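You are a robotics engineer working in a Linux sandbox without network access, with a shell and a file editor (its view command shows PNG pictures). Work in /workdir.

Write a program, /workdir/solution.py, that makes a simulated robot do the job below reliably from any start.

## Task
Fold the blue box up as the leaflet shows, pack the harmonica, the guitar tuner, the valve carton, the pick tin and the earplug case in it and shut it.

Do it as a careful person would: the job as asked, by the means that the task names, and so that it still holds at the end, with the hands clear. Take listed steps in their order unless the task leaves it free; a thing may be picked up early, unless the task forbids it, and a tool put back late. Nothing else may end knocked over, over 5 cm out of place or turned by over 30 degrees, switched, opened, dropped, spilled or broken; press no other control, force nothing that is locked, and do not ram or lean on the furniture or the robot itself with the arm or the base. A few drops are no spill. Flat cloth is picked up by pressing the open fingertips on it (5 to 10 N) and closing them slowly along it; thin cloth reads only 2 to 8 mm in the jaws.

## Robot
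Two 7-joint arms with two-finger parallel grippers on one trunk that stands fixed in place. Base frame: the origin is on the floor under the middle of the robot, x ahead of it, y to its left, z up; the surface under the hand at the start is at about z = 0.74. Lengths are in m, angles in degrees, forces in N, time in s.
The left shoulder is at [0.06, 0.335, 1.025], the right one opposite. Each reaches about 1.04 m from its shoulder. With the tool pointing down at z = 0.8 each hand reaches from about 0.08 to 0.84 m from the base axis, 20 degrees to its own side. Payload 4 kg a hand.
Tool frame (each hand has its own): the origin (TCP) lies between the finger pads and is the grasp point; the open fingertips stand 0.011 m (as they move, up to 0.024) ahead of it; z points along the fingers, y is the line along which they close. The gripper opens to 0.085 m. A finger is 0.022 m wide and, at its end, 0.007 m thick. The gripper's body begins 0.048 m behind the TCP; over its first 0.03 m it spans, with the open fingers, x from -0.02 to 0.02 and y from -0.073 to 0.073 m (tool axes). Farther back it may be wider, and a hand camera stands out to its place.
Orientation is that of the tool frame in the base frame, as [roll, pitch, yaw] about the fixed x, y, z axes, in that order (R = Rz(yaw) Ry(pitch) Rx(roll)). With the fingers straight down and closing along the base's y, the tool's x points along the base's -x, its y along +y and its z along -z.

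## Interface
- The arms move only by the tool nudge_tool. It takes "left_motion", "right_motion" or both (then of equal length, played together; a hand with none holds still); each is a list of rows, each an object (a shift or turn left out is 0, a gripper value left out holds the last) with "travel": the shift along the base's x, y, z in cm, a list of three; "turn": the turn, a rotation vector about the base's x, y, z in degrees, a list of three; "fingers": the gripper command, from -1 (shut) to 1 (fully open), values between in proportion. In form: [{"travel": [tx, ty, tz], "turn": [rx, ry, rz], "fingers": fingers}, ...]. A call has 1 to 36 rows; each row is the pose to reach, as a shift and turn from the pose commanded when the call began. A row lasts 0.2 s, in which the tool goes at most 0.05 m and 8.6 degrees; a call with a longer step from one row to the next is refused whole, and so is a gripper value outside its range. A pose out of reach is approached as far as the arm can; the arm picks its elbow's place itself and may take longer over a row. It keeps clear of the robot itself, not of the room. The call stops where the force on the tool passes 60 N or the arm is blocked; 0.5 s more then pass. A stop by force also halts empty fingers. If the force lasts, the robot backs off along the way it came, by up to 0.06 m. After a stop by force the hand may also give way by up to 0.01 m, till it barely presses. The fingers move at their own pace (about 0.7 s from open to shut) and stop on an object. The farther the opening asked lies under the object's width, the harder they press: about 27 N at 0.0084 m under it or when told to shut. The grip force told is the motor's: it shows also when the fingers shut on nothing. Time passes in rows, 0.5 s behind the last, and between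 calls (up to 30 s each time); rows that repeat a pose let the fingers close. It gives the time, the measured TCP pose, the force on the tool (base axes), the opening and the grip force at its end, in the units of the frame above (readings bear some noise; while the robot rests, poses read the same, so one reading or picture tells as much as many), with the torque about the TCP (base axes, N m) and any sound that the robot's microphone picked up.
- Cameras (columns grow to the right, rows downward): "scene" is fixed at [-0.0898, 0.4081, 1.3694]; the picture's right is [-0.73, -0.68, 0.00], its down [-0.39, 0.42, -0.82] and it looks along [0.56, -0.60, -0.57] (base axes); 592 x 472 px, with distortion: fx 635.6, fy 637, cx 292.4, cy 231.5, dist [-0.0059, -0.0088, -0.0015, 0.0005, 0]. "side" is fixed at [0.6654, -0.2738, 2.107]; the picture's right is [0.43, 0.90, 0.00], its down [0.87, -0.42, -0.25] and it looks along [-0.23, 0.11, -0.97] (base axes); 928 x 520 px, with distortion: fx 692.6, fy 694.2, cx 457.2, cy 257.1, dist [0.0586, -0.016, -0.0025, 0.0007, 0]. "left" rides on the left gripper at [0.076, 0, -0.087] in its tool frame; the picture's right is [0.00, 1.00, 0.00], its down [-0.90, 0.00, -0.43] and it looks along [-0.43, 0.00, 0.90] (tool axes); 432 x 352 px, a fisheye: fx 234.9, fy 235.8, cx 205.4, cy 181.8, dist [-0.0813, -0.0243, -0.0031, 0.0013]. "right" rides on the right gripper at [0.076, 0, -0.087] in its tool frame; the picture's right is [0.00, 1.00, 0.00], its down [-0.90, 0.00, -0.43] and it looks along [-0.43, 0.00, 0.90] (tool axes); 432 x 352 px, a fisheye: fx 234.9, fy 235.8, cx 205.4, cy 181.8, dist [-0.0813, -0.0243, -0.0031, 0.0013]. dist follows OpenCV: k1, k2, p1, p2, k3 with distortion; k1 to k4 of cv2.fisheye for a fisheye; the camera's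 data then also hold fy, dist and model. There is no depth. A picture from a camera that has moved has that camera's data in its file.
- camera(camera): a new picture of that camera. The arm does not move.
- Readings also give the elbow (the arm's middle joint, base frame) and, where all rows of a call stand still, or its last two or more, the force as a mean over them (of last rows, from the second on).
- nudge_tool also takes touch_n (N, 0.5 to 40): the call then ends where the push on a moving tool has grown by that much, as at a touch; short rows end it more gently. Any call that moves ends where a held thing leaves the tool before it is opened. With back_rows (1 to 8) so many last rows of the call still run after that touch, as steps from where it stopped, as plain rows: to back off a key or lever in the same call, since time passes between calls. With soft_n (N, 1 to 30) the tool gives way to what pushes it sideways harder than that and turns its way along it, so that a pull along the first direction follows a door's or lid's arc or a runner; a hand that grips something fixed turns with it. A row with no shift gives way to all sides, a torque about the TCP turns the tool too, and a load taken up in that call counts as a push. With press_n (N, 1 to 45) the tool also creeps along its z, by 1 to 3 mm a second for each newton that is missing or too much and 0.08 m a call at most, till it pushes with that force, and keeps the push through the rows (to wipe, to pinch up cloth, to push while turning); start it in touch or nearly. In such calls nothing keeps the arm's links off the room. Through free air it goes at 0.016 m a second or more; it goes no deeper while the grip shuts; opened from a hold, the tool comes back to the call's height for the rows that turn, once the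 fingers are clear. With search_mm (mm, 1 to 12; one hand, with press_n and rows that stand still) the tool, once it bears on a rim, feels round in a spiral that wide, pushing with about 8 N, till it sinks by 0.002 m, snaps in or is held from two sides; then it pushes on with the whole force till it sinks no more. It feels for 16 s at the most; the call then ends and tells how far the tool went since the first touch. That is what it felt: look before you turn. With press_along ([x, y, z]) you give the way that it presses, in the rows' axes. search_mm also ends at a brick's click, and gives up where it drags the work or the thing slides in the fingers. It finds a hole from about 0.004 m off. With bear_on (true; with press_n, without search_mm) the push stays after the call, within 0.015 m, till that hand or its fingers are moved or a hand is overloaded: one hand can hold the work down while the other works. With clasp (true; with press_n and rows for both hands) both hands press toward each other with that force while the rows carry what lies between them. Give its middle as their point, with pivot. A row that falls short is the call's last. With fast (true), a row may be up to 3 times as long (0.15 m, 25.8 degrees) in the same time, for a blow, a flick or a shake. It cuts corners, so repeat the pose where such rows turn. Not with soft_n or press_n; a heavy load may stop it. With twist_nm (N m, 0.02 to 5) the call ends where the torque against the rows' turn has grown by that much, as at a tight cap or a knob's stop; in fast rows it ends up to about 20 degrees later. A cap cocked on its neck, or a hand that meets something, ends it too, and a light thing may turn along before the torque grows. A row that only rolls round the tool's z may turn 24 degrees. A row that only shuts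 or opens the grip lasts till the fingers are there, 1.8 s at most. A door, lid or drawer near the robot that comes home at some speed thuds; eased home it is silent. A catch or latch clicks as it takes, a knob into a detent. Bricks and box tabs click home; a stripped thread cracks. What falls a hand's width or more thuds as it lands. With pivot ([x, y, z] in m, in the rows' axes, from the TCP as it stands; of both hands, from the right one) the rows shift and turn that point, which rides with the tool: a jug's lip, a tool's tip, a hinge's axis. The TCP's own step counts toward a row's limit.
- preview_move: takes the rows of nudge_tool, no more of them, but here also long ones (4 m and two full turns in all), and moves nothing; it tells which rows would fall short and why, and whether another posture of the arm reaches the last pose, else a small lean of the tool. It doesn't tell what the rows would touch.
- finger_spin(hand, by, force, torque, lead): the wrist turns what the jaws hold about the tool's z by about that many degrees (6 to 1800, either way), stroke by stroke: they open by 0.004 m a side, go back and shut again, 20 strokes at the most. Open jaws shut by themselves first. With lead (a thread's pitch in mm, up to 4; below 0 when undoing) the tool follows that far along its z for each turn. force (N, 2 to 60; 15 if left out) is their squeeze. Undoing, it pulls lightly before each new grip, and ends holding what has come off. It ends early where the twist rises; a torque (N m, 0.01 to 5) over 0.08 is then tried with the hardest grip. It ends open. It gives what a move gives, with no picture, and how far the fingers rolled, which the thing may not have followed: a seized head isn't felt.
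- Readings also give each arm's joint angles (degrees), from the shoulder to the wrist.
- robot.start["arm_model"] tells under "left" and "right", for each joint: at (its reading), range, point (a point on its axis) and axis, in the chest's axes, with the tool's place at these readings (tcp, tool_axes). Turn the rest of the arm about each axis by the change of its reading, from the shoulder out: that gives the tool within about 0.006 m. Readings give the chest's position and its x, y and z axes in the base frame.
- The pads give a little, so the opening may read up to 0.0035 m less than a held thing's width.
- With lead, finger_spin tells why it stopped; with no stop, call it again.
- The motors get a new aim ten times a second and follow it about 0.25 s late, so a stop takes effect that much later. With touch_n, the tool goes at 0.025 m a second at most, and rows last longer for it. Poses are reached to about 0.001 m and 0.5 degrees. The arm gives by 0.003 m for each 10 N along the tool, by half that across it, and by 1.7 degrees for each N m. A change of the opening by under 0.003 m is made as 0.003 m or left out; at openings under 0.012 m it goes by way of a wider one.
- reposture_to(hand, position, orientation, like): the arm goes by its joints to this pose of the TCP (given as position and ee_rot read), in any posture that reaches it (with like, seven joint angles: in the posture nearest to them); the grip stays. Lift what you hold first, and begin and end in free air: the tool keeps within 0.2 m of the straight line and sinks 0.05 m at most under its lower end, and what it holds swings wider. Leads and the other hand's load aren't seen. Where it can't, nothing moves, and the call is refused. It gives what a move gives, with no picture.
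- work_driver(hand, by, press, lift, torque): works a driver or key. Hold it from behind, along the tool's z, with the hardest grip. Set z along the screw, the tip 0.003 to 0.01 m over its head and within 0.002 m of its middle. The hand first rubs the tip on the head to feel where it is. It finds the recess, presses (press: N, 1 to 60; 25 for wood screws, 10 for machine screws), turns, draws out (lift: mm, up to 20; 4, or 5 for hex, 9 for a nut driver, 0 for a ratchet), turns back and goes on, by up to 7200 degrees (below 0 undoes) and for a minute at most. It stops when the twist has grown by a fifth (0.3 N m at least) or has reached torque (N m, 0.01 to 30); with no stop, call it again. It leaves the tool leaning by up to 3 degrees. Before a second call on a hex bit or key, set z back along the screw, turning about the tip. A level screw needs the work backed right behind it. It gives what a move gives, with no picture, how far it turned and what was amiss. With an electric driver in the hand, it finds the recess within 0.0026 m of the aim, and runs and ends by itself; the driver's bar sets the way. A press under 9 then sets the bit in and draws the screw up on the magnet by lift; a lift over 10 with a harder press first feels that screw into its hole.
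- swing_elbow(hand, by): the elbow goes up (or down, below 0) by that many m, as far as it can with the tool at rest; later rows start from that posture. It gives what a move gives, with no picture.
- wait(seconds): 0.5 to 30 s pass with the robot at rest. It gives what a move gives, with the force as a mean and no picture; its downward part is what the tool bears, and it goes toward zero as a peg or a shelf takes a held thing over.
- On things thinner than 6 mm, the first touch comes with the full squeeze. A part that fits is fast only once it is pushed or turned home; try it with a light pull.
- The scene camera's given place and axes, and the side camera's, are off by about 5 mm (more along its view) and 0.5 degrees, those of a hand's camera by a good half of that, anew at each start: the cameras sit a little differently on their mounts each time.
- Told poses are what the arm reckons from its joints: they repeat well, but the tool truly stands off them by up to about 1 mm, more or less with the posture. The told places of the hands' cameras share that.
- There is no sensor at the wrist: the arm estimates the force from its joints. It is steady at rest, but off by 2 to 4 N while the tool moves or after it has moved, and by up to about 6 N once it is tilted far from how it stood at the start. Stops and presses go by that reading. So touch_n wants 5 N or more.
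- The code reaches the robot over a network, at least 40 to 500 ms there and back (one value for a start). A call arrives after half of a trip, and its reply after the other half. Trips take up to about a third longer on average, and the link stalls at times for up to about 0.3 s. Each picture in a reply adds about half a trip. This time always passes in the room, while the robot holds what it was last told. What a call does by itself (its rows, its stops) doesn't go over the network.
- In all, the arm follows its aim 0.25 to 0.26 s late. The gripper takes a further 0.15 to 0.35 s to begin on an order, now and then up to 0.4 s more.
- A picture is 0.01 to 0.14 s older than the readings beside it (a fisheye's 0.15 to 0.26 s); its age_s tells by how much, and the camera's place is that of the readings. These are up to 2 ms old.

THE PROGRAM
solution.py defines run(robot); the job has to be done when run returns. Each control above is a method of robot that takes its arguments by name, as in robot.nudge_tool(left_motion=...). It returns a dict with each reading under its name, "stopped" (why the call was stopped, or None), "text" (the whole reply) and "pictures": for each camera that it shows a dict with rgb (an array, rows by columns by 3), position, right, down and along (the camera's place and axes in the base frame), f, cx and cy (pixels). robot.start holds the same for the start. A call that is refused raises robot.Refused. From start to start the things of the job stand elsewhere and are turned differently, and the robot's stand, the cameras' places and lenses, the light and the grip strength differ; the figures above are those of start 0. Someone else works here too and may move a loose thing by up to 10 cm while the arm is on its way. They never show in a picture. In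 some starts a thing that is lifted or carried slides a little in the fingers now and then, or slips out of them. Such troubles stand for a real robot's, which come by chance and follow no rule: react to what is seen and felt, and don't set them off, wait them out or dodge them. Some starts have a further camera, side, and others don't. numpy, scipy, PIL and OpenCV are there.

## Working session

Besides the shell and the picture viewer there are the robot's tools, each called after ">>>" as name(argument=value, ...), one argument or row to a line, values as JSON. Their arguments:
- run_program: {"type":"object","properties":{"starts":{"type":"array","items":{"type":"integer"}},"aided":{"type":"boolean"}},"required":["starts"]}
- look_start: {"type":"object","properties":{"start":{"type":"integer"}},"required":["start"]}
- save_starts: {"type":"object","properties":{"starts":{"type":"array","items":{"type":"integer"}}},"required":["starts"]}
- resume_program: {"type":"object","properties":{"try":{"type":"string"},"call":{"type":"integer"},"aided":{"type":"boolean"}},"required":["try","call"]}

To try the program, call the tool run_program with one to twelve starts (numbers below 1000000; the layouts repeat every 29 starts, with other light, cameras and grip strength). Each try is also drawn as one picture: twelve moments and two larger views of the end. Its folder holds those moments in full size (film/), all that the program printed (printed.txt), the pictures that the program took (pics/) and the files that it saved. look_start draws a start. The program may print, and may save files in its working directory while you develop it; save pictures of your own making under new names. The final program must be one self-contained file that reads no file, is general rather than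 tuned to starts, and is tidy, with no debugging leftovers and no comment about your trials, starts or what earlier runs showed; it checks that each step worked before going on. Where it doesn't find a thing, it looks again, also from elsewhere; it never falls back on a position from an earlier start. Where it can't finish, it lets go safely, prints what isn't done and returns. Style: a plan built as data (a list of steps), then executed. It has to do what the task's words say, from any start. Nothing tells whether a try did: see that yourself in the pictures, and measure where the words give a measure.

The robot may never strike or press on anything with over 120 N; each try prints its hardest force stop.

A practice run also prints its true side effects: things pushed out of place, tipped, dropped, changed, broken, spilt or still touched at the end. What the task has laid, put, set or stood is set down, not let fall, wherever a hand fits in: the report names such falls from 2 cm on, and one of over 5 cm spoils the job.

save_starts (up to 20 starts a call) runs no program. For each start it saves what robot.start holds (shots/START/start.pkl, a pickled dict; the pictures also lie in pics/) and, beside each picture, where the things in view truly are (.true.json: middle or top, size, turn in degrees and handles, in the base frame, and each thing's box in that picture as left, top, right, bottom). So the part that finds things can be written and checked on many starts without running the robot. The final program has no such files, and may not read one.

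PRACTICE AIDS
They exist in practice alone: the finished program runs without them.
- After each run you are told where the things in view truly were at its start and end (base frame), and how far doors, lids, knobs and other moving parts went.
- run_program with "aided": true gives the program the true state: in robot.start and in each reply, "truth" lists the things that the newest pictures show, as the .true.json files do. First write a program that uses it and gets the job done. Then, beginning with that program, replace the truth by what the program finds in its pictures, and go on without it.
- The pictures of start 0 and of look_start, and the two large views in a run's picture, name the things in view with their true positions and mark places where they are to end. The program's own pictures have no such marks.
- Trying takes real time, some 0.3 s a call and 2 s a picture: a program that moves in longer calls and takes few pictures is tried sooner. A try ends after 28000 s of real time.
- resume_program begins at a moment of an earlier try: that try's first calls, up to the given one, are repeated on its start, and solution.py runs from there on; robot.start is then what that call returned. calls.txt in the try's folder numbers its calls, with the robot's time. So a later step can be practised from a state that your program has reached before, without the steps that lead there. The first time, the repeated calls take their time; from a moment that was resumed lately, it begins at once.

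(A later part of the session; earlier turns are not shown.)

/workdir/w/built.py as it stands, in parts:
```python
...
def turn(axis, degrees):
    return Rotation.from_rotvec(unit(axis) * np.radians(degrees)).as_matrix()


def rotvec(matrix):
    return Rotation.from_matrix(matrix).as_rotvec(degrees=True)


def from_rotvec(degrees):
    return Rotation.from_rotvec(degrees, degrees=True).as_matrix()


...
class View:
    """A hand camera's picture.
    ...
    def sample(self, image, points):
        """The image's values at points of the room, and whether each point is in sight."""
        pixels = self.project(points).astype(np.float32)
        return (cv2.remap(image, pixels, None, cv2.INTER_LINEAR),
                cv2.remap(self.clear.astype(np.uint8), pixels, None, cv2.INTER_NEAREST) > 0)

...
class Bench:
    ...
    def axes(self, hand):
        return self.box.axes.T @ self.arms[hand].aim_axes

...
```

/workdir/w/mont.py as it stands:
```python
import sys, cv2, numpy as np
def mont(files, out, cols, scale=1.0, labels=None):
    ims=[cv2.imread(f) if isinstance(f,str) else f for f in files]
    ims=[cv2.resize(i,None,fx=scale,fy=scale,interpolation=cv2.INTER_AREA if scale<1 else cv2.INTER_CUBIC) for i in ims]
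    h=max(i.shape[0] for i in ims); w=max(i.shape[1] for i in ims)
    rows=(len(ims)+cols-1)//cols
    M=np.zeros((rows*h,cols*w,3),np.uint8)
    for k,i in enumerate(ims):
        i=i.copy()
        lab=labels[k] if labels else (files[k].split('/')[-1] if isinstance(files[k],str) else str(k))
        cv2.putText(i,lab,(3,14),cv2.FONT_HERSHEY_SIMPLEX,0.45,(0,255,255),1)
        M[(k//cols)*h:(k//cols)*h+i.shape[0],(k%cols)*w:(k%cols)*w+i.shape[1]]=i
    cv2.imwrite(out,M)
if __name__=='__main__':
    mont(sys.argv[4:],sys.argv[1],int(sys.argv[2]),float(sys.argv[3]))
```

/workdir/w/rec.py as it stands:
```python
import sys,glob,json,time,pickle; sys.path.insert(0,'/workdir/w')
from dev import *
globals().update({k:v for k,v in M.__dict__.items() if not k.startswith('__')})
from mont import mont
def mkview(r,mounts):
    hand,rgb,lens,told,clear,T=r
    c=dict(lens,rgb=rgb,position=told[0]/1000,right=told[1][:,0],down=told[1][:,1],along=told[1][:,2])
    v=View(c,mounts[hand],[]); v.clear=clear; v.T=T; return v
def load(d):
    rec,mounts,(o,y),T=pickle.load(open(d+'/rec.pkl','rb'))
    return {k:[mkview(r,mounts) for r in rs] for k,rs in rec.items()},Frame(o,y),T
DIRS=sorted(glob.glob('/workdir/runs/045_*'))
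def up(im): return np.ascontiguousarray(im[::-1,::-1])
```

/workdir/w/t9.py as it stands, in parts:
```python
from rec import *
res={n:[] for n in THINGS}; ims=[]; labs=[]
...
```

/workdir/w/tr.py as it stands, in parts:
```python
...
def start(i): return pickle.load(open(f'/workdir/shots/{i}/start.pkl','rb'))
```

>>> resume_program(
  try="052_start1",
  call=530,
  aided=true,
)

```text
start 1: the program ran to its end; ended at 1282 s after 50 calls; force stops 1, the hardest at 64 N; side effects: none; picture: runs/053_start1/film.png
truly, at the start (base frame, m): blue box middle [0.434, -0.176, 0.741], turned -176.0 degrees; harmonica middle [0.406, 0.305, 0.749], turned 7.0 degrees; blue box inside top [0.434, -0.178, 0.743], turned -176.0 degrees; guitar tuner middle [0.484, 0.14, 0.748], turned -130.0 degrees; valve carton middle [0.27, 0.057, 0.752], turned -149.0 degrees; pick tin middle [0.391, 0.123, 0.749], turned -12.0 degrees; earplug case middle [0.267, 0.257, 0.749], turned -154.0 degrees; orange t-shirt middle [0.615, 0.445, 0.778], its own corners (two of the hem, then the upper outer ends) [[0.603, 0.426, 0.745], [0.612, 0.477, 0.746], [0.585, 0.533, 0.745], [0.676, 0.395, 0.745]], the middle of its top edge [0.608, 0.47, 0.813], 18% lying open; card tray middle [0.615, 0.455, 0.762], turned -90.0 degrees; blue box front wall middle [0.426, -0.068, 0.741], turned to -0.0 degrees (shut 90.0, open 0.0); blue box wall top middle [0.424, -0.038, 0.741], turned to -0.0 degrees (shut 90.0, open 0.0); folded orange t-shirt middle [0.363, 0.49, 0.771], turned -89.0 degrees; blue box inner wall middle [0.422, -0.009, 0.741], turned to -0.0 degrees (shut 90.0, open 0.0); blue box left front ear middle [0.549, -0.06, 0.741], turned to -0.0 degrees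 (shut 90.0, open 0.0); blue box left side middle [0.557, -0.167, 0.741], turned to 0.0 degrees (shut 90.0, open 0.0); folded orange t-shirt middle [0.373, 0.495, 0.75], turned -91.0 degrees
truly, at the end (base frame, m): blue box middle [0.462, -0.153, 0.741], turned -176.0 degrees; harmonica middle [0.467, -0.205, 0.752], turned 5.0 degrees; blue box inside top [0.463, -0.154, 0.743], turned -176.0 degrees; guitar tuner middle [0.485, -0.136, 0.751], turned 94.0 degrees; valve carton middle [0.437, -0.139, 0.755], turned -86.0 degrees; pick tin middle [0.399, -0.157, 0.752], turned 94.0 degrees; earplug case middle [0.526, -0.148, 0.752], turned -86.0 degrees; blue box lid flap middle [0.457, -0.085, 0.816], turned to 90.4 degrees (shut 90.0, open 0.0); blue box wall top middle [0.456, -0.074, 0.794], turned to 92.1 degrees (shut 90.0, open 0.0); blue box lid middle [0.463, -0.164, 0.816], turned to 77.5 degrees (shut 90.0, open 0.0); blue box front wall middle [0.456, -0.071, 0.768], turned to 89.5 degrees (shut 90.0, open 0.0); blue box right lid wing middle [0.372, -0.162, 0.797], turned to 93.8 degrees (shut 90.0, open 0.0); blue box back wall middle [0.469, -0.236, 0.768], turned to 86.2 degrees (shut 90.0, open 0.0); blue box left lid wing middle [0.552, -0.148, 0.797], turned to 95.5 degrees (shut 90.0, open 0.0); blue box right back ear middle [0.401, -0.236, 0.768], turned to 89.4 degrees (shut 90.0, open 0.0); blue box left back ear middle [0.536, -0.226, 0.768], turned to 89.4 degrees (shut 90.0, open 0.0)
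truly, parts that move: blue box front wall turns from 90 (shut) to 0 (open) degrees: -0 at the start, -0 to 89.5 on the way, 89.5 at the end; blue box wall top turns from 90 (shut) to 0 (open) degrees: -0 at the start, -0 to 92.5 on the way, 92.1 at the end; blue box inner wall turns from 90 (shut) to 0 (open) degrees: -0 at the start, -0 to 90.3 on the way, 87 at the end; blue box left front ear turns from 90 (shut) to 0 (open) degrees: -0 at the start, -0 to -0 on the way, -0 at the end; blue box left side turns from 90 (shut) to 0 (open) degrees: 0 at the start, 0 to 89.4 on the way, 89.4 at the end; blue box right lid wing turns from 90 (shut) to 0 (open) degrees: 94.8 at the start, 93.8 to 94.8 on the way, 93.8 at the end; blue box lid flap turns from 90 (shut) to 0 (open) degrees: 46.1 at the start, 46.1 to 92.1 on the way, 90.4 at the end; blue box lid turns from 90 (shut) to 0 (open) degrees: 0.1 at the start, -0.1 to 77.8 on the way, 77.5 at the end
NOT DONE 27 shut the lid ['the lid stands at 73 degrees', 'the flap stands at 120 degrees']
```

```bash
cd /workdir; cat > w/pl.sh <<'E'
#!/bin/bash
# plain log: pl.sh RUN [from-step] [lines]
sed -n "/^-- ${2:-0} /,\$p" /workdir/runs/$1/log.txt | sed -E 's/ ELB[-0-9.]*//; s/ ([lr][bf]e|[lr]s|fw|wt|iw)=(8[4-9]|9[0-3])//g; s, (ns|fs|fbe|nbe|ffe|nfe|fw|wt|iw)(8[3-9]|9[0-5])/(8[4-9]|9[0-3]),,g; s/ [lr]lw=9[3-7]//g; s/ +/ /g; s/\[ /[/g' | cut -c1-200 | head -${3:-60}
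E
chmod +x w/pl.sh; w/pl.sh 053_start1 27 60
```

```text
-- 27 shut the lid
531 L[0.1 -87.8 42.4] F[1 -1 1] box[0.3 -0.8]0
532 R[0.2 263.5 100.5] F[1 1 0] box[0.3 -0.8]0 lf=46
533 R[0.4 -18.5 126.2] F[-2 -1 0] box[0.3 -0.8]0 lid=57 lf=46
534 L[-0.7 -82.3 155.9] F[1 1 0] box[0.3 -0.8]0 bw=90 lid=57 lf=46
535 L[-0.9 -78.7 123.7] F[1 2 0] box[0.3 -0.8]0 bw=90 lid=58 lf=56
536 R[-0.2 89.3 140.6] F[2 -1 0] box[0.3 -0.8]0 bw=90 lid=58 lf=57
537 R[0.3 79.9 75.5] F[3 -1 -3] w77.7 box[0.3 -0.8]0 bw=90 lid=57 lf=59
538 R[-0. 60.3 62.8] F[1 -1 -1] w67.6 box[0.3 -0.8]0 bw=90 lid=57 lf=59
539 L[-0.6 -73.8 66.6] F[0 -2 2] box[0.3 -0.8]0 bw=86 lid=78 lf=92
540 R[0.1 56.6 55.5] F[2 4 5] w64.0 box[0.4 0.2]0 bw=86 lid=78 lf=91
541 L[0.1 -74.7 66.5] F[0 0 0] R[-0.2 56.3 56.5] F[3 2 7] w64.0 box[0.4 0.2]0 bw=87 lid=77 lf=91
542 L[-0.4 -77. 66.7] F[1 1 -1] R[-0.4 56. 57.2] F[3 3 10] w62.8 box[0.4 0.2]0 bw=87 lid=77 lf=91
543 L[-0.1 -80.6 66.9] F[1 1 0] R[-0.6 55.8 58.2] F[4 2 14] w62.4 box[0.3 -0.8]0 bw=87 lid=77 lf=91
544 L[0.1 -100.9 68.1] F[1 1 0] box[0.3 -0.8]0 bw=87 lid=77 lf=91
545 R[-0.8 55.6 59.9] F[7 2 20] w62.8 box[0.3 -0.8]0 bw=86 lid=77 lf=91
546 L[-0.2 -59.1 97.7] F[6 -11 27] box[-0.6 0.2]0 bw=86 lid=78 lf=90
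547 L[-2.4 -58.9 98.6] F[2 -3 5] box[-1.6 0.3]0 bw=86 lid=78 lf=90 stopped in row 5 (left hand): the force on the tool passed its limit at 64 N (the readings are from after the 
!! Failed: the left hand was stopped: stopped in row 5 (left hand): the force on the tool passed its limit at 64 N (the readings are from after the stop); the commanded pose is now the measured one
548 L[-1.4 -57.9 106.5] F[0 -1 -1] box[-0.9 -3.8]0 bw=86 lid=78 lf=90 stopped in row 1 (right hand): the held thing left the tool; the commanded pose is now the measured one
549 L[10. -210.7 200.5] F[1 2 0] box[-0.9 -3.8]0 bw=86 lid=78 lf=90
550 R[9.7 70.4 264.8] F[0 -2 -2] box[-0.9 -3.8]0 bw=86 lid=78 lf=90
551 box[-0.9 -3.8]0 bw=86 lid=78 lf=90
553 box[-0.9 -3.8]0 bw=86 lid=78 lf=90
## box(463,-151,184) err(-0.6,3.7,0.3) out 0.09 0.07 ffe90 nfe90 fwg96/96 nw94/94 flap88/90 bw91/86 lid73/78
shut the lid: the lid stands at 73 degrees
555 L[-0.3 -87. 41.9] F[2 1 0] box[-0.1 -0.7]-0 bw=86 lid=78 lf=90
556 R[-0.4 -16.4 92.6] F[-1 0 1] box[-0.1 -0.7]-0 bw=86 lid=78 lf=90
557 R[-0.8 -17.7 125.6] F[1 -1 1] box[-0.1 -0.7]-0 bw=86 lid=78 lf=90
558 L[-0.4 -83.7 156.3] F[1 0 0] box[-0.1 -0.7]-0 bw=86 lid=78 lf=90
559 L[-0.1 -78.3 123.5] F[1 2 1] box[-0.1 -0.7]-0 bw=86 lid=78 lf=90
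560 R[0.1 89.5 140.1] F[1 -4 1] box[-0.1 -0.7]-0 bw=86 lid=78 lf=90
561 R[-2.8 80.6 113.3] F[4 -1 -2] w78.3 box[-0.1 -0.7]-0 bw=86 lid=78 lf=90 the right upper arm leant on something, up to 90 N stopped in row 16 (right hand): the arm was blocked (upper arm on somethi
!! Failed: the right hand was stopped: stopped in row 16 (right hand): the arm was blocked (upper arm on something outside); the commanded pose is now the measured one
562 L[9.4 -210.3 199.9] F[1 2 1] box[-0.1 -0.7]-0 bw=86 lid=78 lf=90
563 R[10. 70. 265.4] F[0 -5 1] box[-0.1 -0.7]-0 bw=86 lid=78 lf=90
564 box[-0.1 -0.7]-0 bw=86 lid=78 lf=90
566 box[-0.1 -0.7]-0 bw=86 lid=78 lf=90
## box(463,-154,184) err(0.3,3.6,0.2) out 0.09 0.06 ffe90 nfe90 fwg95/96 nw94/94 flap120/90 bw91/86 lid73/78
shut the lid: the lid stands at 73 degrees; the flap stands at 120 degrees
568 L[-0. -87.3 41.5] F[2 0 -2] box[0.9 -0.6]-0 bw=86 lid=78 lf=90
569 R[0.9 -16.7 92.4] F[1 -2 1] box[0.9 -0.6]-0 bw=86 lid=78 lf=90
570 R[-0. -17.7 125.8] F[-1 -1 1] box[0.9 -0.6]-0 bw=86 lid=78 lf=90
571 L[0.2 -83.1 155.7] F[1 2 0] box[0.9 -0.6]-0 bw=86 lid=78 lf=90
572 L[-0. -78.5 123.8] F[1 1 1] box[0.9 -0.6]-0 bw=86 lid=78 lf=90
573 R[0.8 89.9 140.7] F[-2 -4 0] box[0.9 -0.6]-0 bw=86 lid=78 lf=90
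574 R[-2.5 77.3 122.4] F[2 -1 -1] w77.9 box[0.9 -0.6]-0 bw=86 lid=78 lf=90 the right upper arm leant on something, up to 101 N stopped in row 14 (right hand): the arm was blocked; the commanded pose i
!! Failed: the right hand was stopped: stopped in row 14 (right hand): the arm was blocked; the commanded pose is now the measured one
575 L[9.9 -210.6 199.7] F[1 0 0] box[0.9 -0.6]-0 bw=86 lid=78 lf=90
576 R[10. 70.5 265.2] F[0 -2 0] box[0.9 -0.6]-0 bw=86 lid=78 lf=90
577 box[0.9 -0.6]-0 bw=86 lid=78 lf=90
579 box[0.9 -0.6]-0 bw=86 lid=78 lf=90
## box(463,-156,184) err(-0.5,3.3,0.3) out 0.09 0.06 ffe90 nfe90 fwg95/96 nw94/94 flap120/90 bw92/86 lid73/78
shut the lid: the lid stands at 73 degrees; the flap stands at 120 degrees
== 27: call 580 t=1282 wall=117 bw=86 lid=78 lf=90
```

View /workdir/runs/053_start1/film.png

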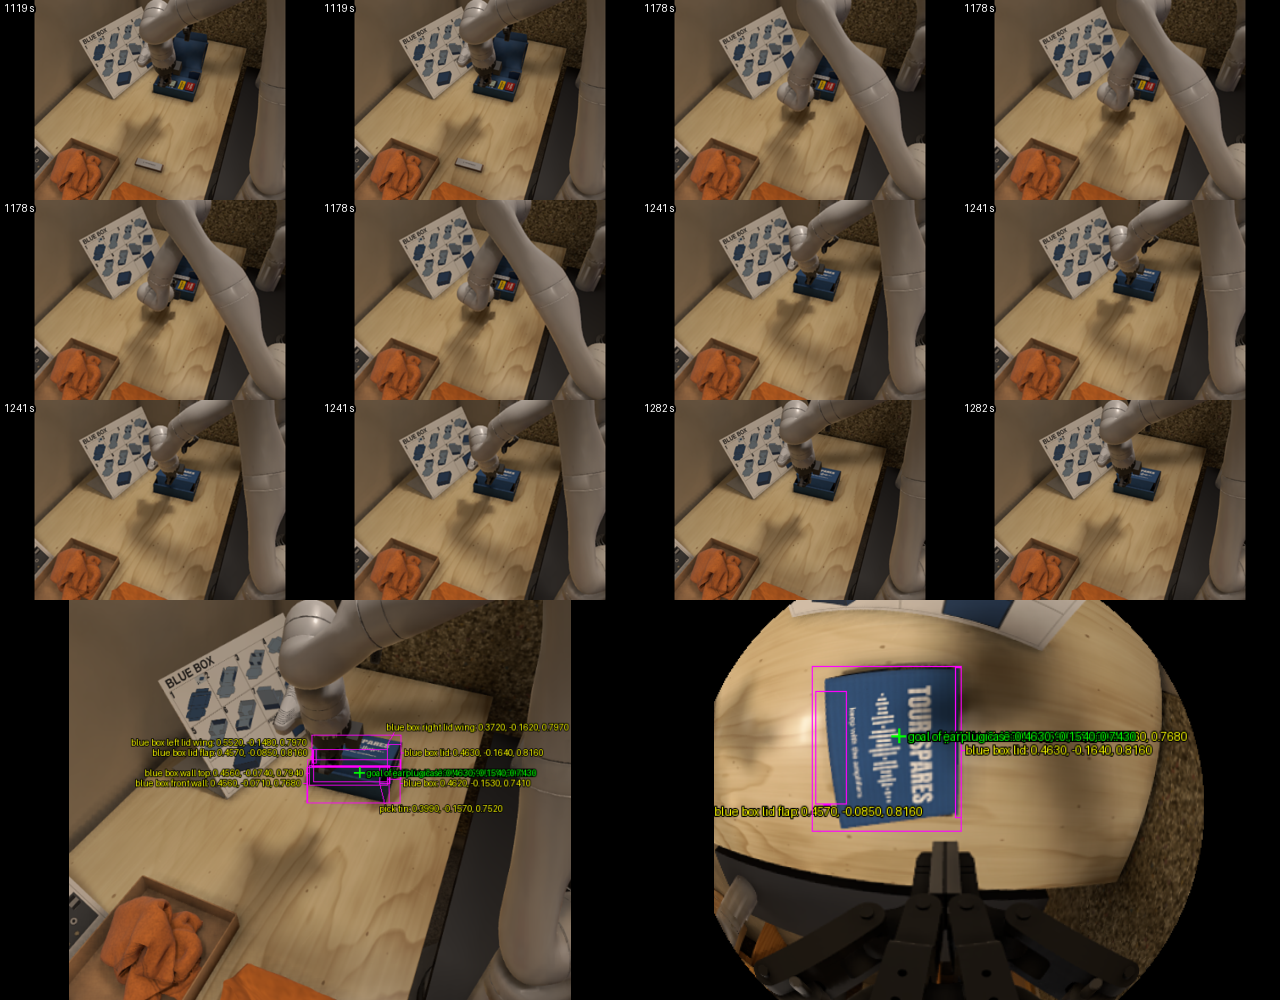

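```bash
cd /workdir; python3 - <<'E'
import pickle,numpy as np
np.set_printoptions(precision=2,suppress=True,linewidth=200)
L=pickle.load(open('runs/053_start1/log.pkl','rb'))
for name,kw,o,_ in L:
    if 'right_motion' in kw: print(round(o['t']),np.array(o['right_position']),np.array(o['right_elbow']),np.round(o['right_joint angles']).astype(int))
for r in ('050_start1','050_start45','050_start53','051_start1'):
    L=pickle.load(open(f'runs/{r}/log.pkl','rb')); e=np.array([o['right_elbow'] for _,_,o,_ in L]); k=e[:,1].argmin(); print(r,e[k],L[k][2]['t'],np.round(L[k][2]['right_joint angles']), 'left', np.array([o['left_elbow'] for _,_,o,_ in L]).min(0),np.array([o['left_elbow'] for _,_,o,_ in L]).max(0))
E
grep -l "heard" runs/04[0-4]*/log.txt runs/0[34]*/printed.txt 2>/dev/null | tail -3; grep -h "leant\|blocked" runs/*/log.txt runs/*/printed.txt | cut -c1-30,100-260 | tail
```

```text
1183 [ 0.48 -0.42  0.86] [ 0.28 -0.43  1.37] [-23  35   4  98 -23  59 -46]
1190 [ 0.46 -0.13  0.89] [ 0.24 -0.23  1.39] [  30   28    6  100   -3   52 -109]
1196 [ 0.47 -0.24  0.9 ] [ 0.23 -0.29  1.41] [ 17  24   6 104  -3  52 -95]
1200 [ 0.47 -0.24  0.82] [ 0.3  -0.57  1.27] [-44  55 -39 106 -21  45  35]
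1201 [ 0.47 -0.22  0.81] [ 0.32 -0.56  1.27] [-41  55 -39 108 -21  41  34]
1206 [ 0.47 -0.22  0.81] [ 0.31 -0.46  1.33] [-25  43 -30 111 -17  35  20]
1207 [ 0.47 -0.22  0.81] [ 0.31 -0.45  1.34] [-24  42 -29 111 -16  34  19]
1208 [ 0.47 -0.21  0.81] [ 0.31 -0.44  1.34] [-22  41 -28 111 -16  34  18]
1210 [ 0.47 -0.21  0.81] [ 0.31 -0.43  1.35] [-21  40 -26 111 -15  34  16]
1213 [ 0.47 -0.21  0.82] [ 0.31 -0.41  1.36] [-16  38 -24 111 -14  34  13]
1222 [ 0.46 -0.22  1.03] [ 0.18 -0.34  1.43] [ -1  17 -22  91   6  73 -17]
1234 [ 0.46 -0.13  0.86] [ 0.27 -0.25  1.38] [  22   32   -6  102    4   47 -116]
1235 [ 0.46 -0.13  0.89] [ 0.25 -0.26  1.39] [  22   29   -6  100    4   52 -115]
1241 [ 0.47 -0.24  0.9 ] [ 0.23 -0.31  1.41] [   8   24   -6  104    3   52 -101]
1246 [ 0.47 -0.24  0.86] [ 0.28 -0.58  1.28] [-48  53 -50 105  -9  46  20]
1251 [ 0.46 -0.22  1.03] [ 0.2  -0.38  1.42] [-16  21 -44  90  15  75 -25]
1263 [ 0.46 -0.14  0.86] [ 0.29 -0.29  1.38] [  11   34  -21  102   16   48 -126]
1264 [ 0.46 -0.14  0.89] [ 0.27 -0.3   1.39] [  11   30  -22  100   14   53 -124]
1270 [ 0.47 -0.24  0.9 ] [ 0.24 -0.35  1.4 ] [  -5   26  -23  104   13   53 -110]
1275 [ 0.47 -0.24  0.87] [ 0.26 -0.58  1.29] [-50  51 -60 108   7  42 -14]
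1279 [ 0.46 -0.22  1.03] [ 0.22 -0.41  1.41] [-25  26 -60  90  22  77 -33]
050_start1 [ 0.35 -0.49  1.28] 281.6 [-27.  53. -64.  99.  53.  64. 112.] left [0.18 0.   1.17] [0.44 0.42 1.43]
050_start45 [ 0.35 -0.51  1.27] 284.2 [-30.  55. -69. 100.  57.  67. 110.] left [ 0.17 -0.    1.17] [0.44 0.41 1.43]
050_start53 [ 0.27 -0.66  1.18] 292.6 [-56.  69. -78. 116.  81.  66. -46.] left [0.23 0.05 1.11] [0.45 0.36 1.41]
051_start1 [ 0.35 -0.47  1.3 ] 563.7 [-26.  50. -38. 115.   9.  21.  -7.] left [0.07 0.   1.18] [0.42 0.42 1.45]
241  R[ -5.4 288.1  65.7] F[ 3 leant on something, up to 96 N hardest press of base, trunk or arm so far: 95 N stops so far: 2 stopped in row 9 (right hand): the arm was blocked (upper arm on
242  R[-10.6 269.6  75.1] F[ 2t upper arm leant on something, up to 205 N hardest press of base, trunk or arm so far: 206 N stops so far: 3 stopped in row 3 (right hand): the arm was blocked 
243  R[-11.6 238.  105.4] F[ 5 arm leant on something, up to 79 N hardest press of base, trunk or arm so far: 206 N stops so far: 4 stopped in row 4 (right hand): the arm was blocked (upper a
244  R[  0.7  74.  192.4] F[ 2 arm leant on something, up to 35 N hardest press of base, trunk or arm so far: 206 N stops so far: 4
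248  R[ -4.  201.1 158.1] F[ 2rm leant on something, up to 119 N hardest press of base, trunk or arm so far: 206 N stops so far: 5 stopped in row 12 (right hand): the arm was blocked; the com
251  R[ -1.2 199.7 144.5] F[ 4rm leant on something, up to 63 N hardest press of base, trunk or arm so far: 206 N stops so far: 6 stopped in row 4 (right hand): the arm was blocked (upper arm
204  R[  0.1 204.5 169.1] F[ 0 leant on something, up to 10 N
205  box[ 0.3 -0.7]0/tilt1 bw=
206  R[ -0.5 258.2 103.1] F[ 1thing, up to 11 N
29  L[  0.9 -87.9 170. ] F[-3 N stopped in row 6 (left hand): the force on the tool passed its limit at 65 N (the readings are from after the 
```

```bash
cd /workdir/w; ls ../shots | wc -l; cat > t12.py <<'E'
from rec import *
out=[]; ims=[]
for n in range(29):
    p=f'/workdir/shots/{n}/start.pkl'
    if not os.path.exists(p): print('no',n); continue
    st=pickle.load(open(p,'rb')); v=View(st['pictures']['right'],np.zeros(7),[])
    T={t['name']:t for f in glob.glob(f'/workdir/shots/{n}/pics/*.true.json') for t in (lambda x:x if isinstance(x,list) else x.get('things',x))(json.load(open(f)))}
    G=np.dstack(np.meshgrid(np.arange(300,700,3.),np.arange(-850,-300,3.),[740.],indexing='ij'))
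    im=v.sample(v.rgb,G)[0][...,::-1].astype('u1')[::-1,::-1].copy()
    for y in (-500,-600,-700): cv2.line(im,(int((-300-y)/3),0),(int((-300-y)/3),12),(0,0,255),1)
    ims.append(im); b=T['blue box']['centre']; out.append(f"{n} {b[0]:.2f},{b[1]:.2f}")
mont(ims,'/workdir/w/a.png',8,1.0,out)
E
sed -i 's/^from rec import \*/from rec import *\nimport os/' t12.py; python3 t12.py
```

```text
29
```

View /workdir/w/a.png

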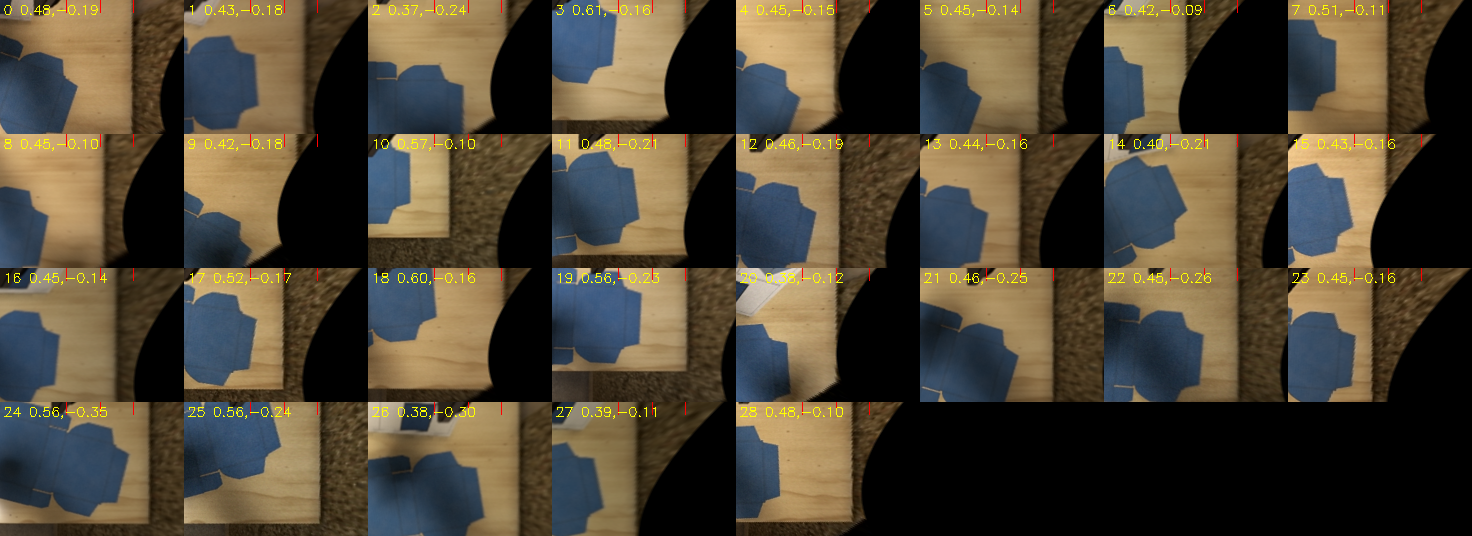

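```bash
cd /workdir/w; cat > t13.py <<'E'
from rec import *
np.set_printoptions(precision=0,suppress=True,linewidth=200)
st=pickle.load(open('/workdir/shots/1/start.pkl','rb')); m=st['arm_model']['right']
print({k:np.round(v,3).tolist() for k,v in m.items()})
def fk(q):
    P=np.vstack([m['point'],m['tcp']]); A=np.array(m['axis'],float); R=np.array(m['tool_axes'],float).T
    for k,a in enumerate(q-m['at']):
        S=turn(A[k],a); P[k+1:]=P[k]+(P[k+1:]-P[k])@S.T; A[k+1:]=A[k+1:]@S.T; R=S@R
    return (P+st['chest position'])*1000,A,R
def follow(q,tcp,axes,w):
    for _ in range(2):
        P,A,R=fk(q); J=np.vstack([np.cross(A,P[-1]-P[:-1]).T/1000,A.T])
        e=np.r_[(tcp-P[-1])/1000,np.radians(rotvec(axes@R.T))]
        q=q+np.degrees(w*(np.linalg.pinv(J*w)@e))
    return q
if __name__=='__main__':
  for r in sys.argv[1:]:
    L=pickle.load(open(f'/workdir/runs/{r}/log.pkl','rb'))
    for (n0,k0,o0,_),(n1,k1,o1,_) in zip(L,L[1:]):
        if 'right_motion' not in k1: continue
        q=np.array(o0['right_joint angles']); P,A,R=fk(q); p0=P[-1]
        for row in k1['right_motion']:
            q=follow(q,p0+np.array(row['travel'])*10,from_rotvec(row['turn'])@R,np.ones(7))
        P1=fk(q)[0]; e=np.array(o1['right_elbow'])*1000; e0=np.array(o0['right_elbow'])*1000
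        if np.linalg.norm(e-e0)>40 or e[1]<-440: print(round(o1['t']),len(k1['right_motion']),'from',e0,'to',e,'pred',P1[3],'wrist',P1[5],'q',np.array(o1['right_joint angles']),'dq',np.array(o1['right_joint angles'])-q)
E
python3 t13.py 051_start1 053_start1 | head -70
```

```text
Traceback (most recent call last):
  File "/workdir/w/t13.py", line 4, in <module>
    print({k:np.round(v,3).tolist() for k,v in m.items()})
             ~~~~~~~~^^^^^
numpy._core._exceptions._UFuncOutputCastingError: Cannot cast ufunc 'multiply' output from dtype('float64') to dtype('bool') with casting rule 'same_kind'
```

```bash
cd /workdir/w; sed -i 's/^print({k:np.round.*/if __name__=="__main__": print(m)/' t13.py; python3 t13.py 051_start1 053_start1 | sed 's/\. / /g; s/\.\]/]/g; s/  */ /g' | head -60
```

```text
{'at': [8.31, 22.48, -32.32, 80.84, 11.93, 80.15, 139.31], 'range': [[-175.0, 175.0], [-126.0, 126.0], [-175.0, 175.0], [2.0, 145.0], [-175.0, 175.0], [-117.0, 117.0], [-175.0, 175.0]], 'point': [[0.06, -0.33, -0.1284], [0.0608, -0.3353, 0.0], [0.1413, -0.33, 0.1944], [0.217, -0.3135, 0.3901], [0.3688, -0.1747, 0.3555], [0.4477, -0.1065, 0.3373], [0.4474, -0.1064, 0.1699]], 'axis': [[0.0, 0.0, 1.0], [-0.1445, 0.9895, 0.0], [-0.3784, -0.0553, -0.924], [-0.611, 0.7648, 0.2044], [-0.7467, -0.6425, 0.172], [-0.6521, 0.7581, 0.0009], [0.0012, -0.0001, 1.0]], 'slides': [False, False, False, False, False, False, False], 'tcp': [0.4472, -0.1064, 0.0278], 'tool_axes': [[-1.0, -0.0002, 0.0012], [-0.0002, 1.0, 0.0001], [-0.0012, 0.0001, -1.0]]}
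562 6 from [ 340 -470 1306] to [ 346 -473 1298] pred [ 355 -470 1290] wrist [ 454 -322 1031] q [-25 50 -38 115 9 21 -7] dq [-1 -1 -2 -1 -1 2 0]
586 17 from [ 346 -474 1297] to [ 301 -388 1365] pred [ 286 -375 1377] wrist [ 393 -244 1113] q [-12 37 -35 126 -38 18 -69] dq [-2 3 -2 2 -3 -4 4]
599 5 from [ 332 -410 1336] to [ 240 -431 1392] pred [ 225 -437 1397] wrist [ 413 -373 1153] q [-28 30 -29 118 -28 41 -63] dq [ 3 1 4 -1 2 0 -1]
606 14 from [ 240 -431 1392] to [ 197 -367 1421] pred [ 198 -368 1421] wrist [ 447 -222 1295] q [-12 20 -38 98 14 66 -26] dq [ 0 -0 1 0 -0 -0 0]
613 8 from [ 197 -367 1421] to [ 341 -463 1308] pred [ 340 -463 1309] wrist [ 463 -321 1057] q [-24 48 -38 114 6 24 -6] dq [ 0 0 -0 -0 1 0 -1]
617 6 from [ 341 -463 1309] to [ 347 -466 1301] pred [ 357 -462 1292] wrist [ 457 -319 1031] q [-24 50 -37 115 6 21 -5] dq [-1 -2 -1 -1 -1 2 0]
640 17 from [ 347 -466 1301] to [ 301 -381 1366] pred [ 286 -369 1378] wrist [ 398 -242 1113] q [-10 36 -33 125 -39 20 -68] dq [-2 3 -2 2 -3 -4 4]
652 4 from [ 319 -389 1351] to [ 242 -424 1392] pred [ 228 -420 1400] wrist [ 425 -372 1159] q [-26 30 -26 118 -29 42 -63] dq [ 1 2 -0 1 0 -3 -0]
661 14 from [ 242 -424 1392] to [ 199 -363 1421] pred [ 199 -362 1421] wrist [ 449 -219 1295] q [-10 20 -35 98 13 66 -26] dq [ 0 -0 0 -0 -0 -0 0]
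670 15 from [ 199 -363 1421] to [ 326 -334 1351] pred [ 325 -334 1352] wrist [ 366 -156 1096] q [ 1 40 -41 123 47 35 16] dq [ 0 0 -0 0 0 0 -0]
674 9 from [ 325 -333 1352] to [ 296 -303 1373] pred [ 295 -303 1373] wrist [ 300 -150 1098] q [ 8 35 -38 132 48 28 4] dq [-0 0 0 -0 -1 0 1]
682 15 from [ 296 -303 1372] to [ 144 -357 1436] pred [ 144 -358 1436] wrist [ 388 -220 1294] q [-13 13 -38 107 9 63 -29] dq [ 1 -0 1 -0 0 0 -0]
688 10 from [ 144 -357 1436] to [ 352 -446 1305] pred [ 352 -441 1306] wrist [ 563 -375 1082] q [-21 49 -25 93 26 46 -16] dq [-1 0 -1 -0 1 0 -0]
695 1 from [ 351 -446 1305] to [ 354 -446 1302] pred [ 354 -446 1303] wrist [ 562 -376 1077] q [-20 49 -25 93 27 46 -16] dq [ 0 0 0 -0 -0 0 -0]
697 7 from [ 354 -446 1302] to [ 348 -444 1309] pred [ 351 -446 1306] wrist [ 543 -377 1067] q [-20 48 -24 97 28 41 -18] dq [ 0 -1 0 -0 -0 -1 0]
698 5 from [ 348 -444 1309] to [ 334 -444 1323] pred [ 331 -444 1326] wrist [ 539 -376 1101] q [-22 45 -25 98 26 44 -16] dq [ 0 0 0 1 -0 0 0]
699 1 from [ 334 -444 1323] to [ 342 -444 1316] pred [ 342 -443 1316] wrist [ 555 -376 1095] q [-21 47 -25 94 25 47 -16] dq [ 0 -0 0 0 -0 0 0]
700 2 from [ 342 -444 1316] to [ 355 -444 1303] pred [ 354 -444 1303] wrist [ 562 -376 1077] q [-20 49 -24 93 26 46 -16] dq [ 0 0 0 -0 -0 -0 0]
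702 7 from [ 355 -444 1303] to [ 348 -442 1310] pred [ 351 -444 1306] wrist [ 543 -376 1066] q [-20 48 -23 97 27 41 -17] dq [ 0 -1 0 -0 -0 -1 0]
703 1 from [ 348 -442 1310] to [ 347 -442 1312] pred [ 347 -442 1311] wrist [ 540 -376 1072] q [-20 47 -23 98 27 40 -17] dq [ 0 -0 -0 -0 0 -0 0]
705 5 from [ 347 -442 1312] to [ 330 -441 1327] pred [ 329 -442 1329] wrist [ 536 -376 1101] q [-21 44 -24 99 25 43 -16] dq [ 0 0 0 0 -0 0 0]
706 1 from [ 330 -441 1327] to [ 343 -445 1315] pred [ 341 -441 1318] wrist [ 561 -376 1102] q [-21 47 -26 93 25 48 -16] dq [-1 0 -1 0 1 1 -1]
707 2 from [ 343 -445 1315] to [ 355 -445 1303] pred [ 354 -445 1303] wrist [ 562 -376 1078] q [-20 49 -24 93 26 46 -16] dq [ 0 0 0 -0 -0 -0 0]
709 6 from [ 355 -445 1303] to [ 349 -444 1308] pred [ 352 -445 1305] wrist [ 547 -376 1068] q [-20 48 -24 97 27 42 -17] dq [ 0 -1 0 0 -0 -0 0]
710 1 from [ 349 -444 1308] to [ 348 -443 1309] pred [ 349 -443 1309] wrist [ 544 -375 1072] q [-20 48 -24 97 27 42 -17] dq [-0 -0 0 -0 0 -0 0]
712 9 from [ 348 -443 1309] to [ 324 -442 1332] pred [ 321 -443 1335] wrist [ 529 -376 1109] q [-22 43 -25 100 25 44 -16] dq [ 0 1 1 0 -0 -0 0]
714 8 from [ 324 -442 1332] to [ 312 -443 1343] pred [ 313 -440 1342] wrist [ 479 -376 1083] q [-23 41 -24 110 28 36 -19] dq [-1 -0 -1 -0 0 1 -0]
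742 5 from [ 312 -443 1342] to [ 311 -442 1343] pred [ 310 -443 1344] wrist [ 531 -376 1130] q [-23 41 -27 98 24 48 -15] dq [ 0 0 0 0 -0 -0 0]
748 9 from [ 311 -442 1343] to [ 143 -357 1437] pred [ 144 -358 1436] wrist [ 387 -219 1294] q [-14 12 -39 108 9 63 -28] dq [ 0 -0 0 0 -0 -0 0]
757 15 from [ 143 -358 1436] to [ 297 -300 1371] pred [ 293 -297 1374] wrist [ 297 -150 1096] q [ 9 35 -38 132 50 28 0] dq [-1 1 -1 -0 1 1 -2]
762 10 from [ 296 -299 1372] to [ 324 -336 1352] pred [ 324 -334 1353] wrist [ 359 -153 1098] q [ 0 39 -42 123 48 35 16] dq [-0 0 0 -0 -1 -0 1]
769 15 from [ 324 -336 1352] to [ 200 -362 1420] pred [ 201 -363 1420] wrist [ 451 -220 1294] q [-10 20 -35 97 13 66 -25] dq [ 0 -0 1 0 -0 0 0]
776 10 from [ 201 -362 1420] to [ 237 -453 1386] pred [ 237 -454 1386] wrist [ 304 -418 1081] q [-33 31 -17 141 15 10 6] dq [ 0 -0 0 0 -1 -0 1]
782 1 from [ 237 -452 1387] to [ 244 -453 1383] pred [ 244 -453 1383] wrist [ 303 -417 1076] q [-32 32 -16 141 15 9 6] dq [-0 0 -0 -0 0 0 0]
784 8 from [ 244 -453 1383] to [ 254 -453 1377] pred [ 255 -453 1377] wrist [ 321 -418 1072] q [-31 33 -16 138 15 11 6] dq [-0 -0 0 0 -0 1 0]
785 1 from [ 254 -453 1377] to [ 255 -454 1377] pred [ 255 -453 1377] wrist [ 323 -418 1072] q [-31 34 -16 138 15 12 6] dq [-0 0 0 0 -0 -0 0]
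786 1 from [ 255 -454 1377] to [ 256 -454 1376] pred [ 255 -454 1377] wrist [ 326 -418 1072] q [-31 34 -16 137 15 12 6] dq [-0 0 0 0 0 0 0]
788 4 from [ 256 -454 1376] to [ 227 -449 1392] pred [ 227 -449 1393] wrist [ 333 -419 1098] q [-34 30 -21 134 12 18 6] dq [ 0 0 0 -0 0 -1 -0]
788 1 from [ 227 -449 1392] to [ 219 -449 1396] pred [ 219 -449 1396] wrist [ 317 -418 1099] q [-35 28 -21 137 13 16 8] dq [-0 0 0 0 0 -0 0]
790 2 from [ 219 -449 1396] to [ 244 -453 1383] pred [ 245 -453 1383] wrist [ 303 -418 1076] q [-32 32 -16 141 15 9 6] dq [-0 -0 -0 0 -0 0 0]
792 8 from [ 244 -453 1383] to [ 255 -453 1377] pred [ 255 -454 1377] wrist [ 321 -418 1072] q [-31 33 -16 138 14 11 6] dq [ 0 -0 0 0 -0 0 0]
793 2 from [ 255 -453 1377] to [ 257 -453 1376] pred [ 256 -453 1376] wrist [ 329 -418 1073] q [-31 34 -16 137 14 13 6] dq [ 0 0 0 0 -0 1 -0]
794 4 from [ 257 -453 1376] to [ 228 -449 1392] pred [ 228 -448 1392] wrist [ 335 -418 1098] q [-34 30 -20 134 12 19 7] dq [-0 0 -0 -0 0 -0 0]
795 1 from [ 228 -449 1392] to [ 216 -448 1398] pred [ 216 -448 1397] wrist [ 308 -418 1098] q [-35 28 -20 139 12 15 8] dq [ 0 -0 0 -0 -0 -1 0]
796 2 from [ 216 -448 1398] to [ 244 -453 1383] pred [ 243 -452 1384] wrist [ 303 -417 1077] q [-32 32 -16 141 14 9 7] dq [-0 0 -0 -0 -0 0 0]
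798 6 from [ 244 -453 1383] to [ 254 -452 1378] pred [ 254 -453 1378] wrist [ 317 -418 1071] q [-31 33 -16 138 14 10 6] dq [ 0 -0 0 -0 -0 0 -0]
799 1 from [ 254 -452 1378] to [ 255 -452 1377] pred [ 254 -452 1378] wrist [ 322 -417 1073] q [-31 33 -16 138 14 10 6] dq [ 0 0 0 0 0 -0 0]
800 1 from [ 255 -452 1377] to [ 255 -453 1377] pred [ 256 -452 1377] wrist [ 325 -418 1072] q [-31 34 -16 137 14 11 6] dq [-0 0 -0 0 0 0 0]
802 6 from [ 255 -453 1377] to [ 224 -445 1395] pred [ 222 -445 1396] wrist [ 337 -416 1105] q [-33 29 -21 134 11 20 7] dq [ 0 0 0 -0 -0 -0 -0]
804 7 from [ 224 -445 1395] to [ 267 -446 1372] pred [ 269 -447 1371] wrist [ 386 -413 1081] q [-28 35 -18 126 12 20 5] dq [-0 -0 -0 -0 -0 -0 0]
831 5 from [ 267 -446 1372] to [ 195 -436 1409] pred [ 194 -436 1410] wrist [ 334 -416 1129] q [-36 24 -24 133 8 24 10] dq [ 0 0 0 0 -0 -0 0]
838 9 from [ 196 -437 1409] to [ 198 -356 1422] pred [ 197 -356 1422] wrist [ 450 -219 1294] q [ -8 20 -32 98 12 66 -25] dq [ 0 0 0 -0 0 0 -0]
847 16 from [ 198 -356 1422] to [ 309 -458 1339] pred [ 310 -457 1339] wrist [ 484 -510 1082] q [-26 42 -5 103 3 36 -66] dq [-0 -0 -0 -0 1 0 -1]
854 1 from [ 309 -458 1339] to [ 313 -460 1335] pred [ 312 -460 1336] wrist [ 484 -509 1078] q [-26 42 -5 103 3 35 -66] dq [ 0 0 0 0 -0 -0 0]
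856 8 from [ 313 -460 1335] to [ 316 -448 1337] pred [ 318 -450 1335] wrist [ 481 -489 1068] q [-24 42 -3 105 3 33 -68] dq [ 0 -1 1 -0 0 0 -0]
858 1 from [ 302 -438 1352] to [ 300 -453 1348] pred [ 298 -452 1350] wrist [ 483 -514 1103] q [-26 40 -4 103 2 39 -65] dq [ 0 0 -1 0 -1 -0 0]
860 2 from [ 300 -453 1348] to [ 314 -457 1336] pred [ 313 -457 1336] wrist [ 484 -508 1077] q [-26 42 -4 103 2 36 -65] dq [ 0 -0 0 -0 -0 0 0]
862 6 from [ 314 -457 1336] to [ 315 -452 1336] pred [ 318 -450 1335] wrist [ 482 -494 1070] q [-24 42 -4 105 3 33 -68] dq [-1 -0 -1 -0 2 -0 -1]
862 1 from [ 315 -452 1336] to [ 316 -451 1336] pred [ 315 -451 1337] wrist [ 481 -494 1073] q [-24 42 -4 105 3 33 -68] dq [-0 0 0 -0 0 0 0]
```

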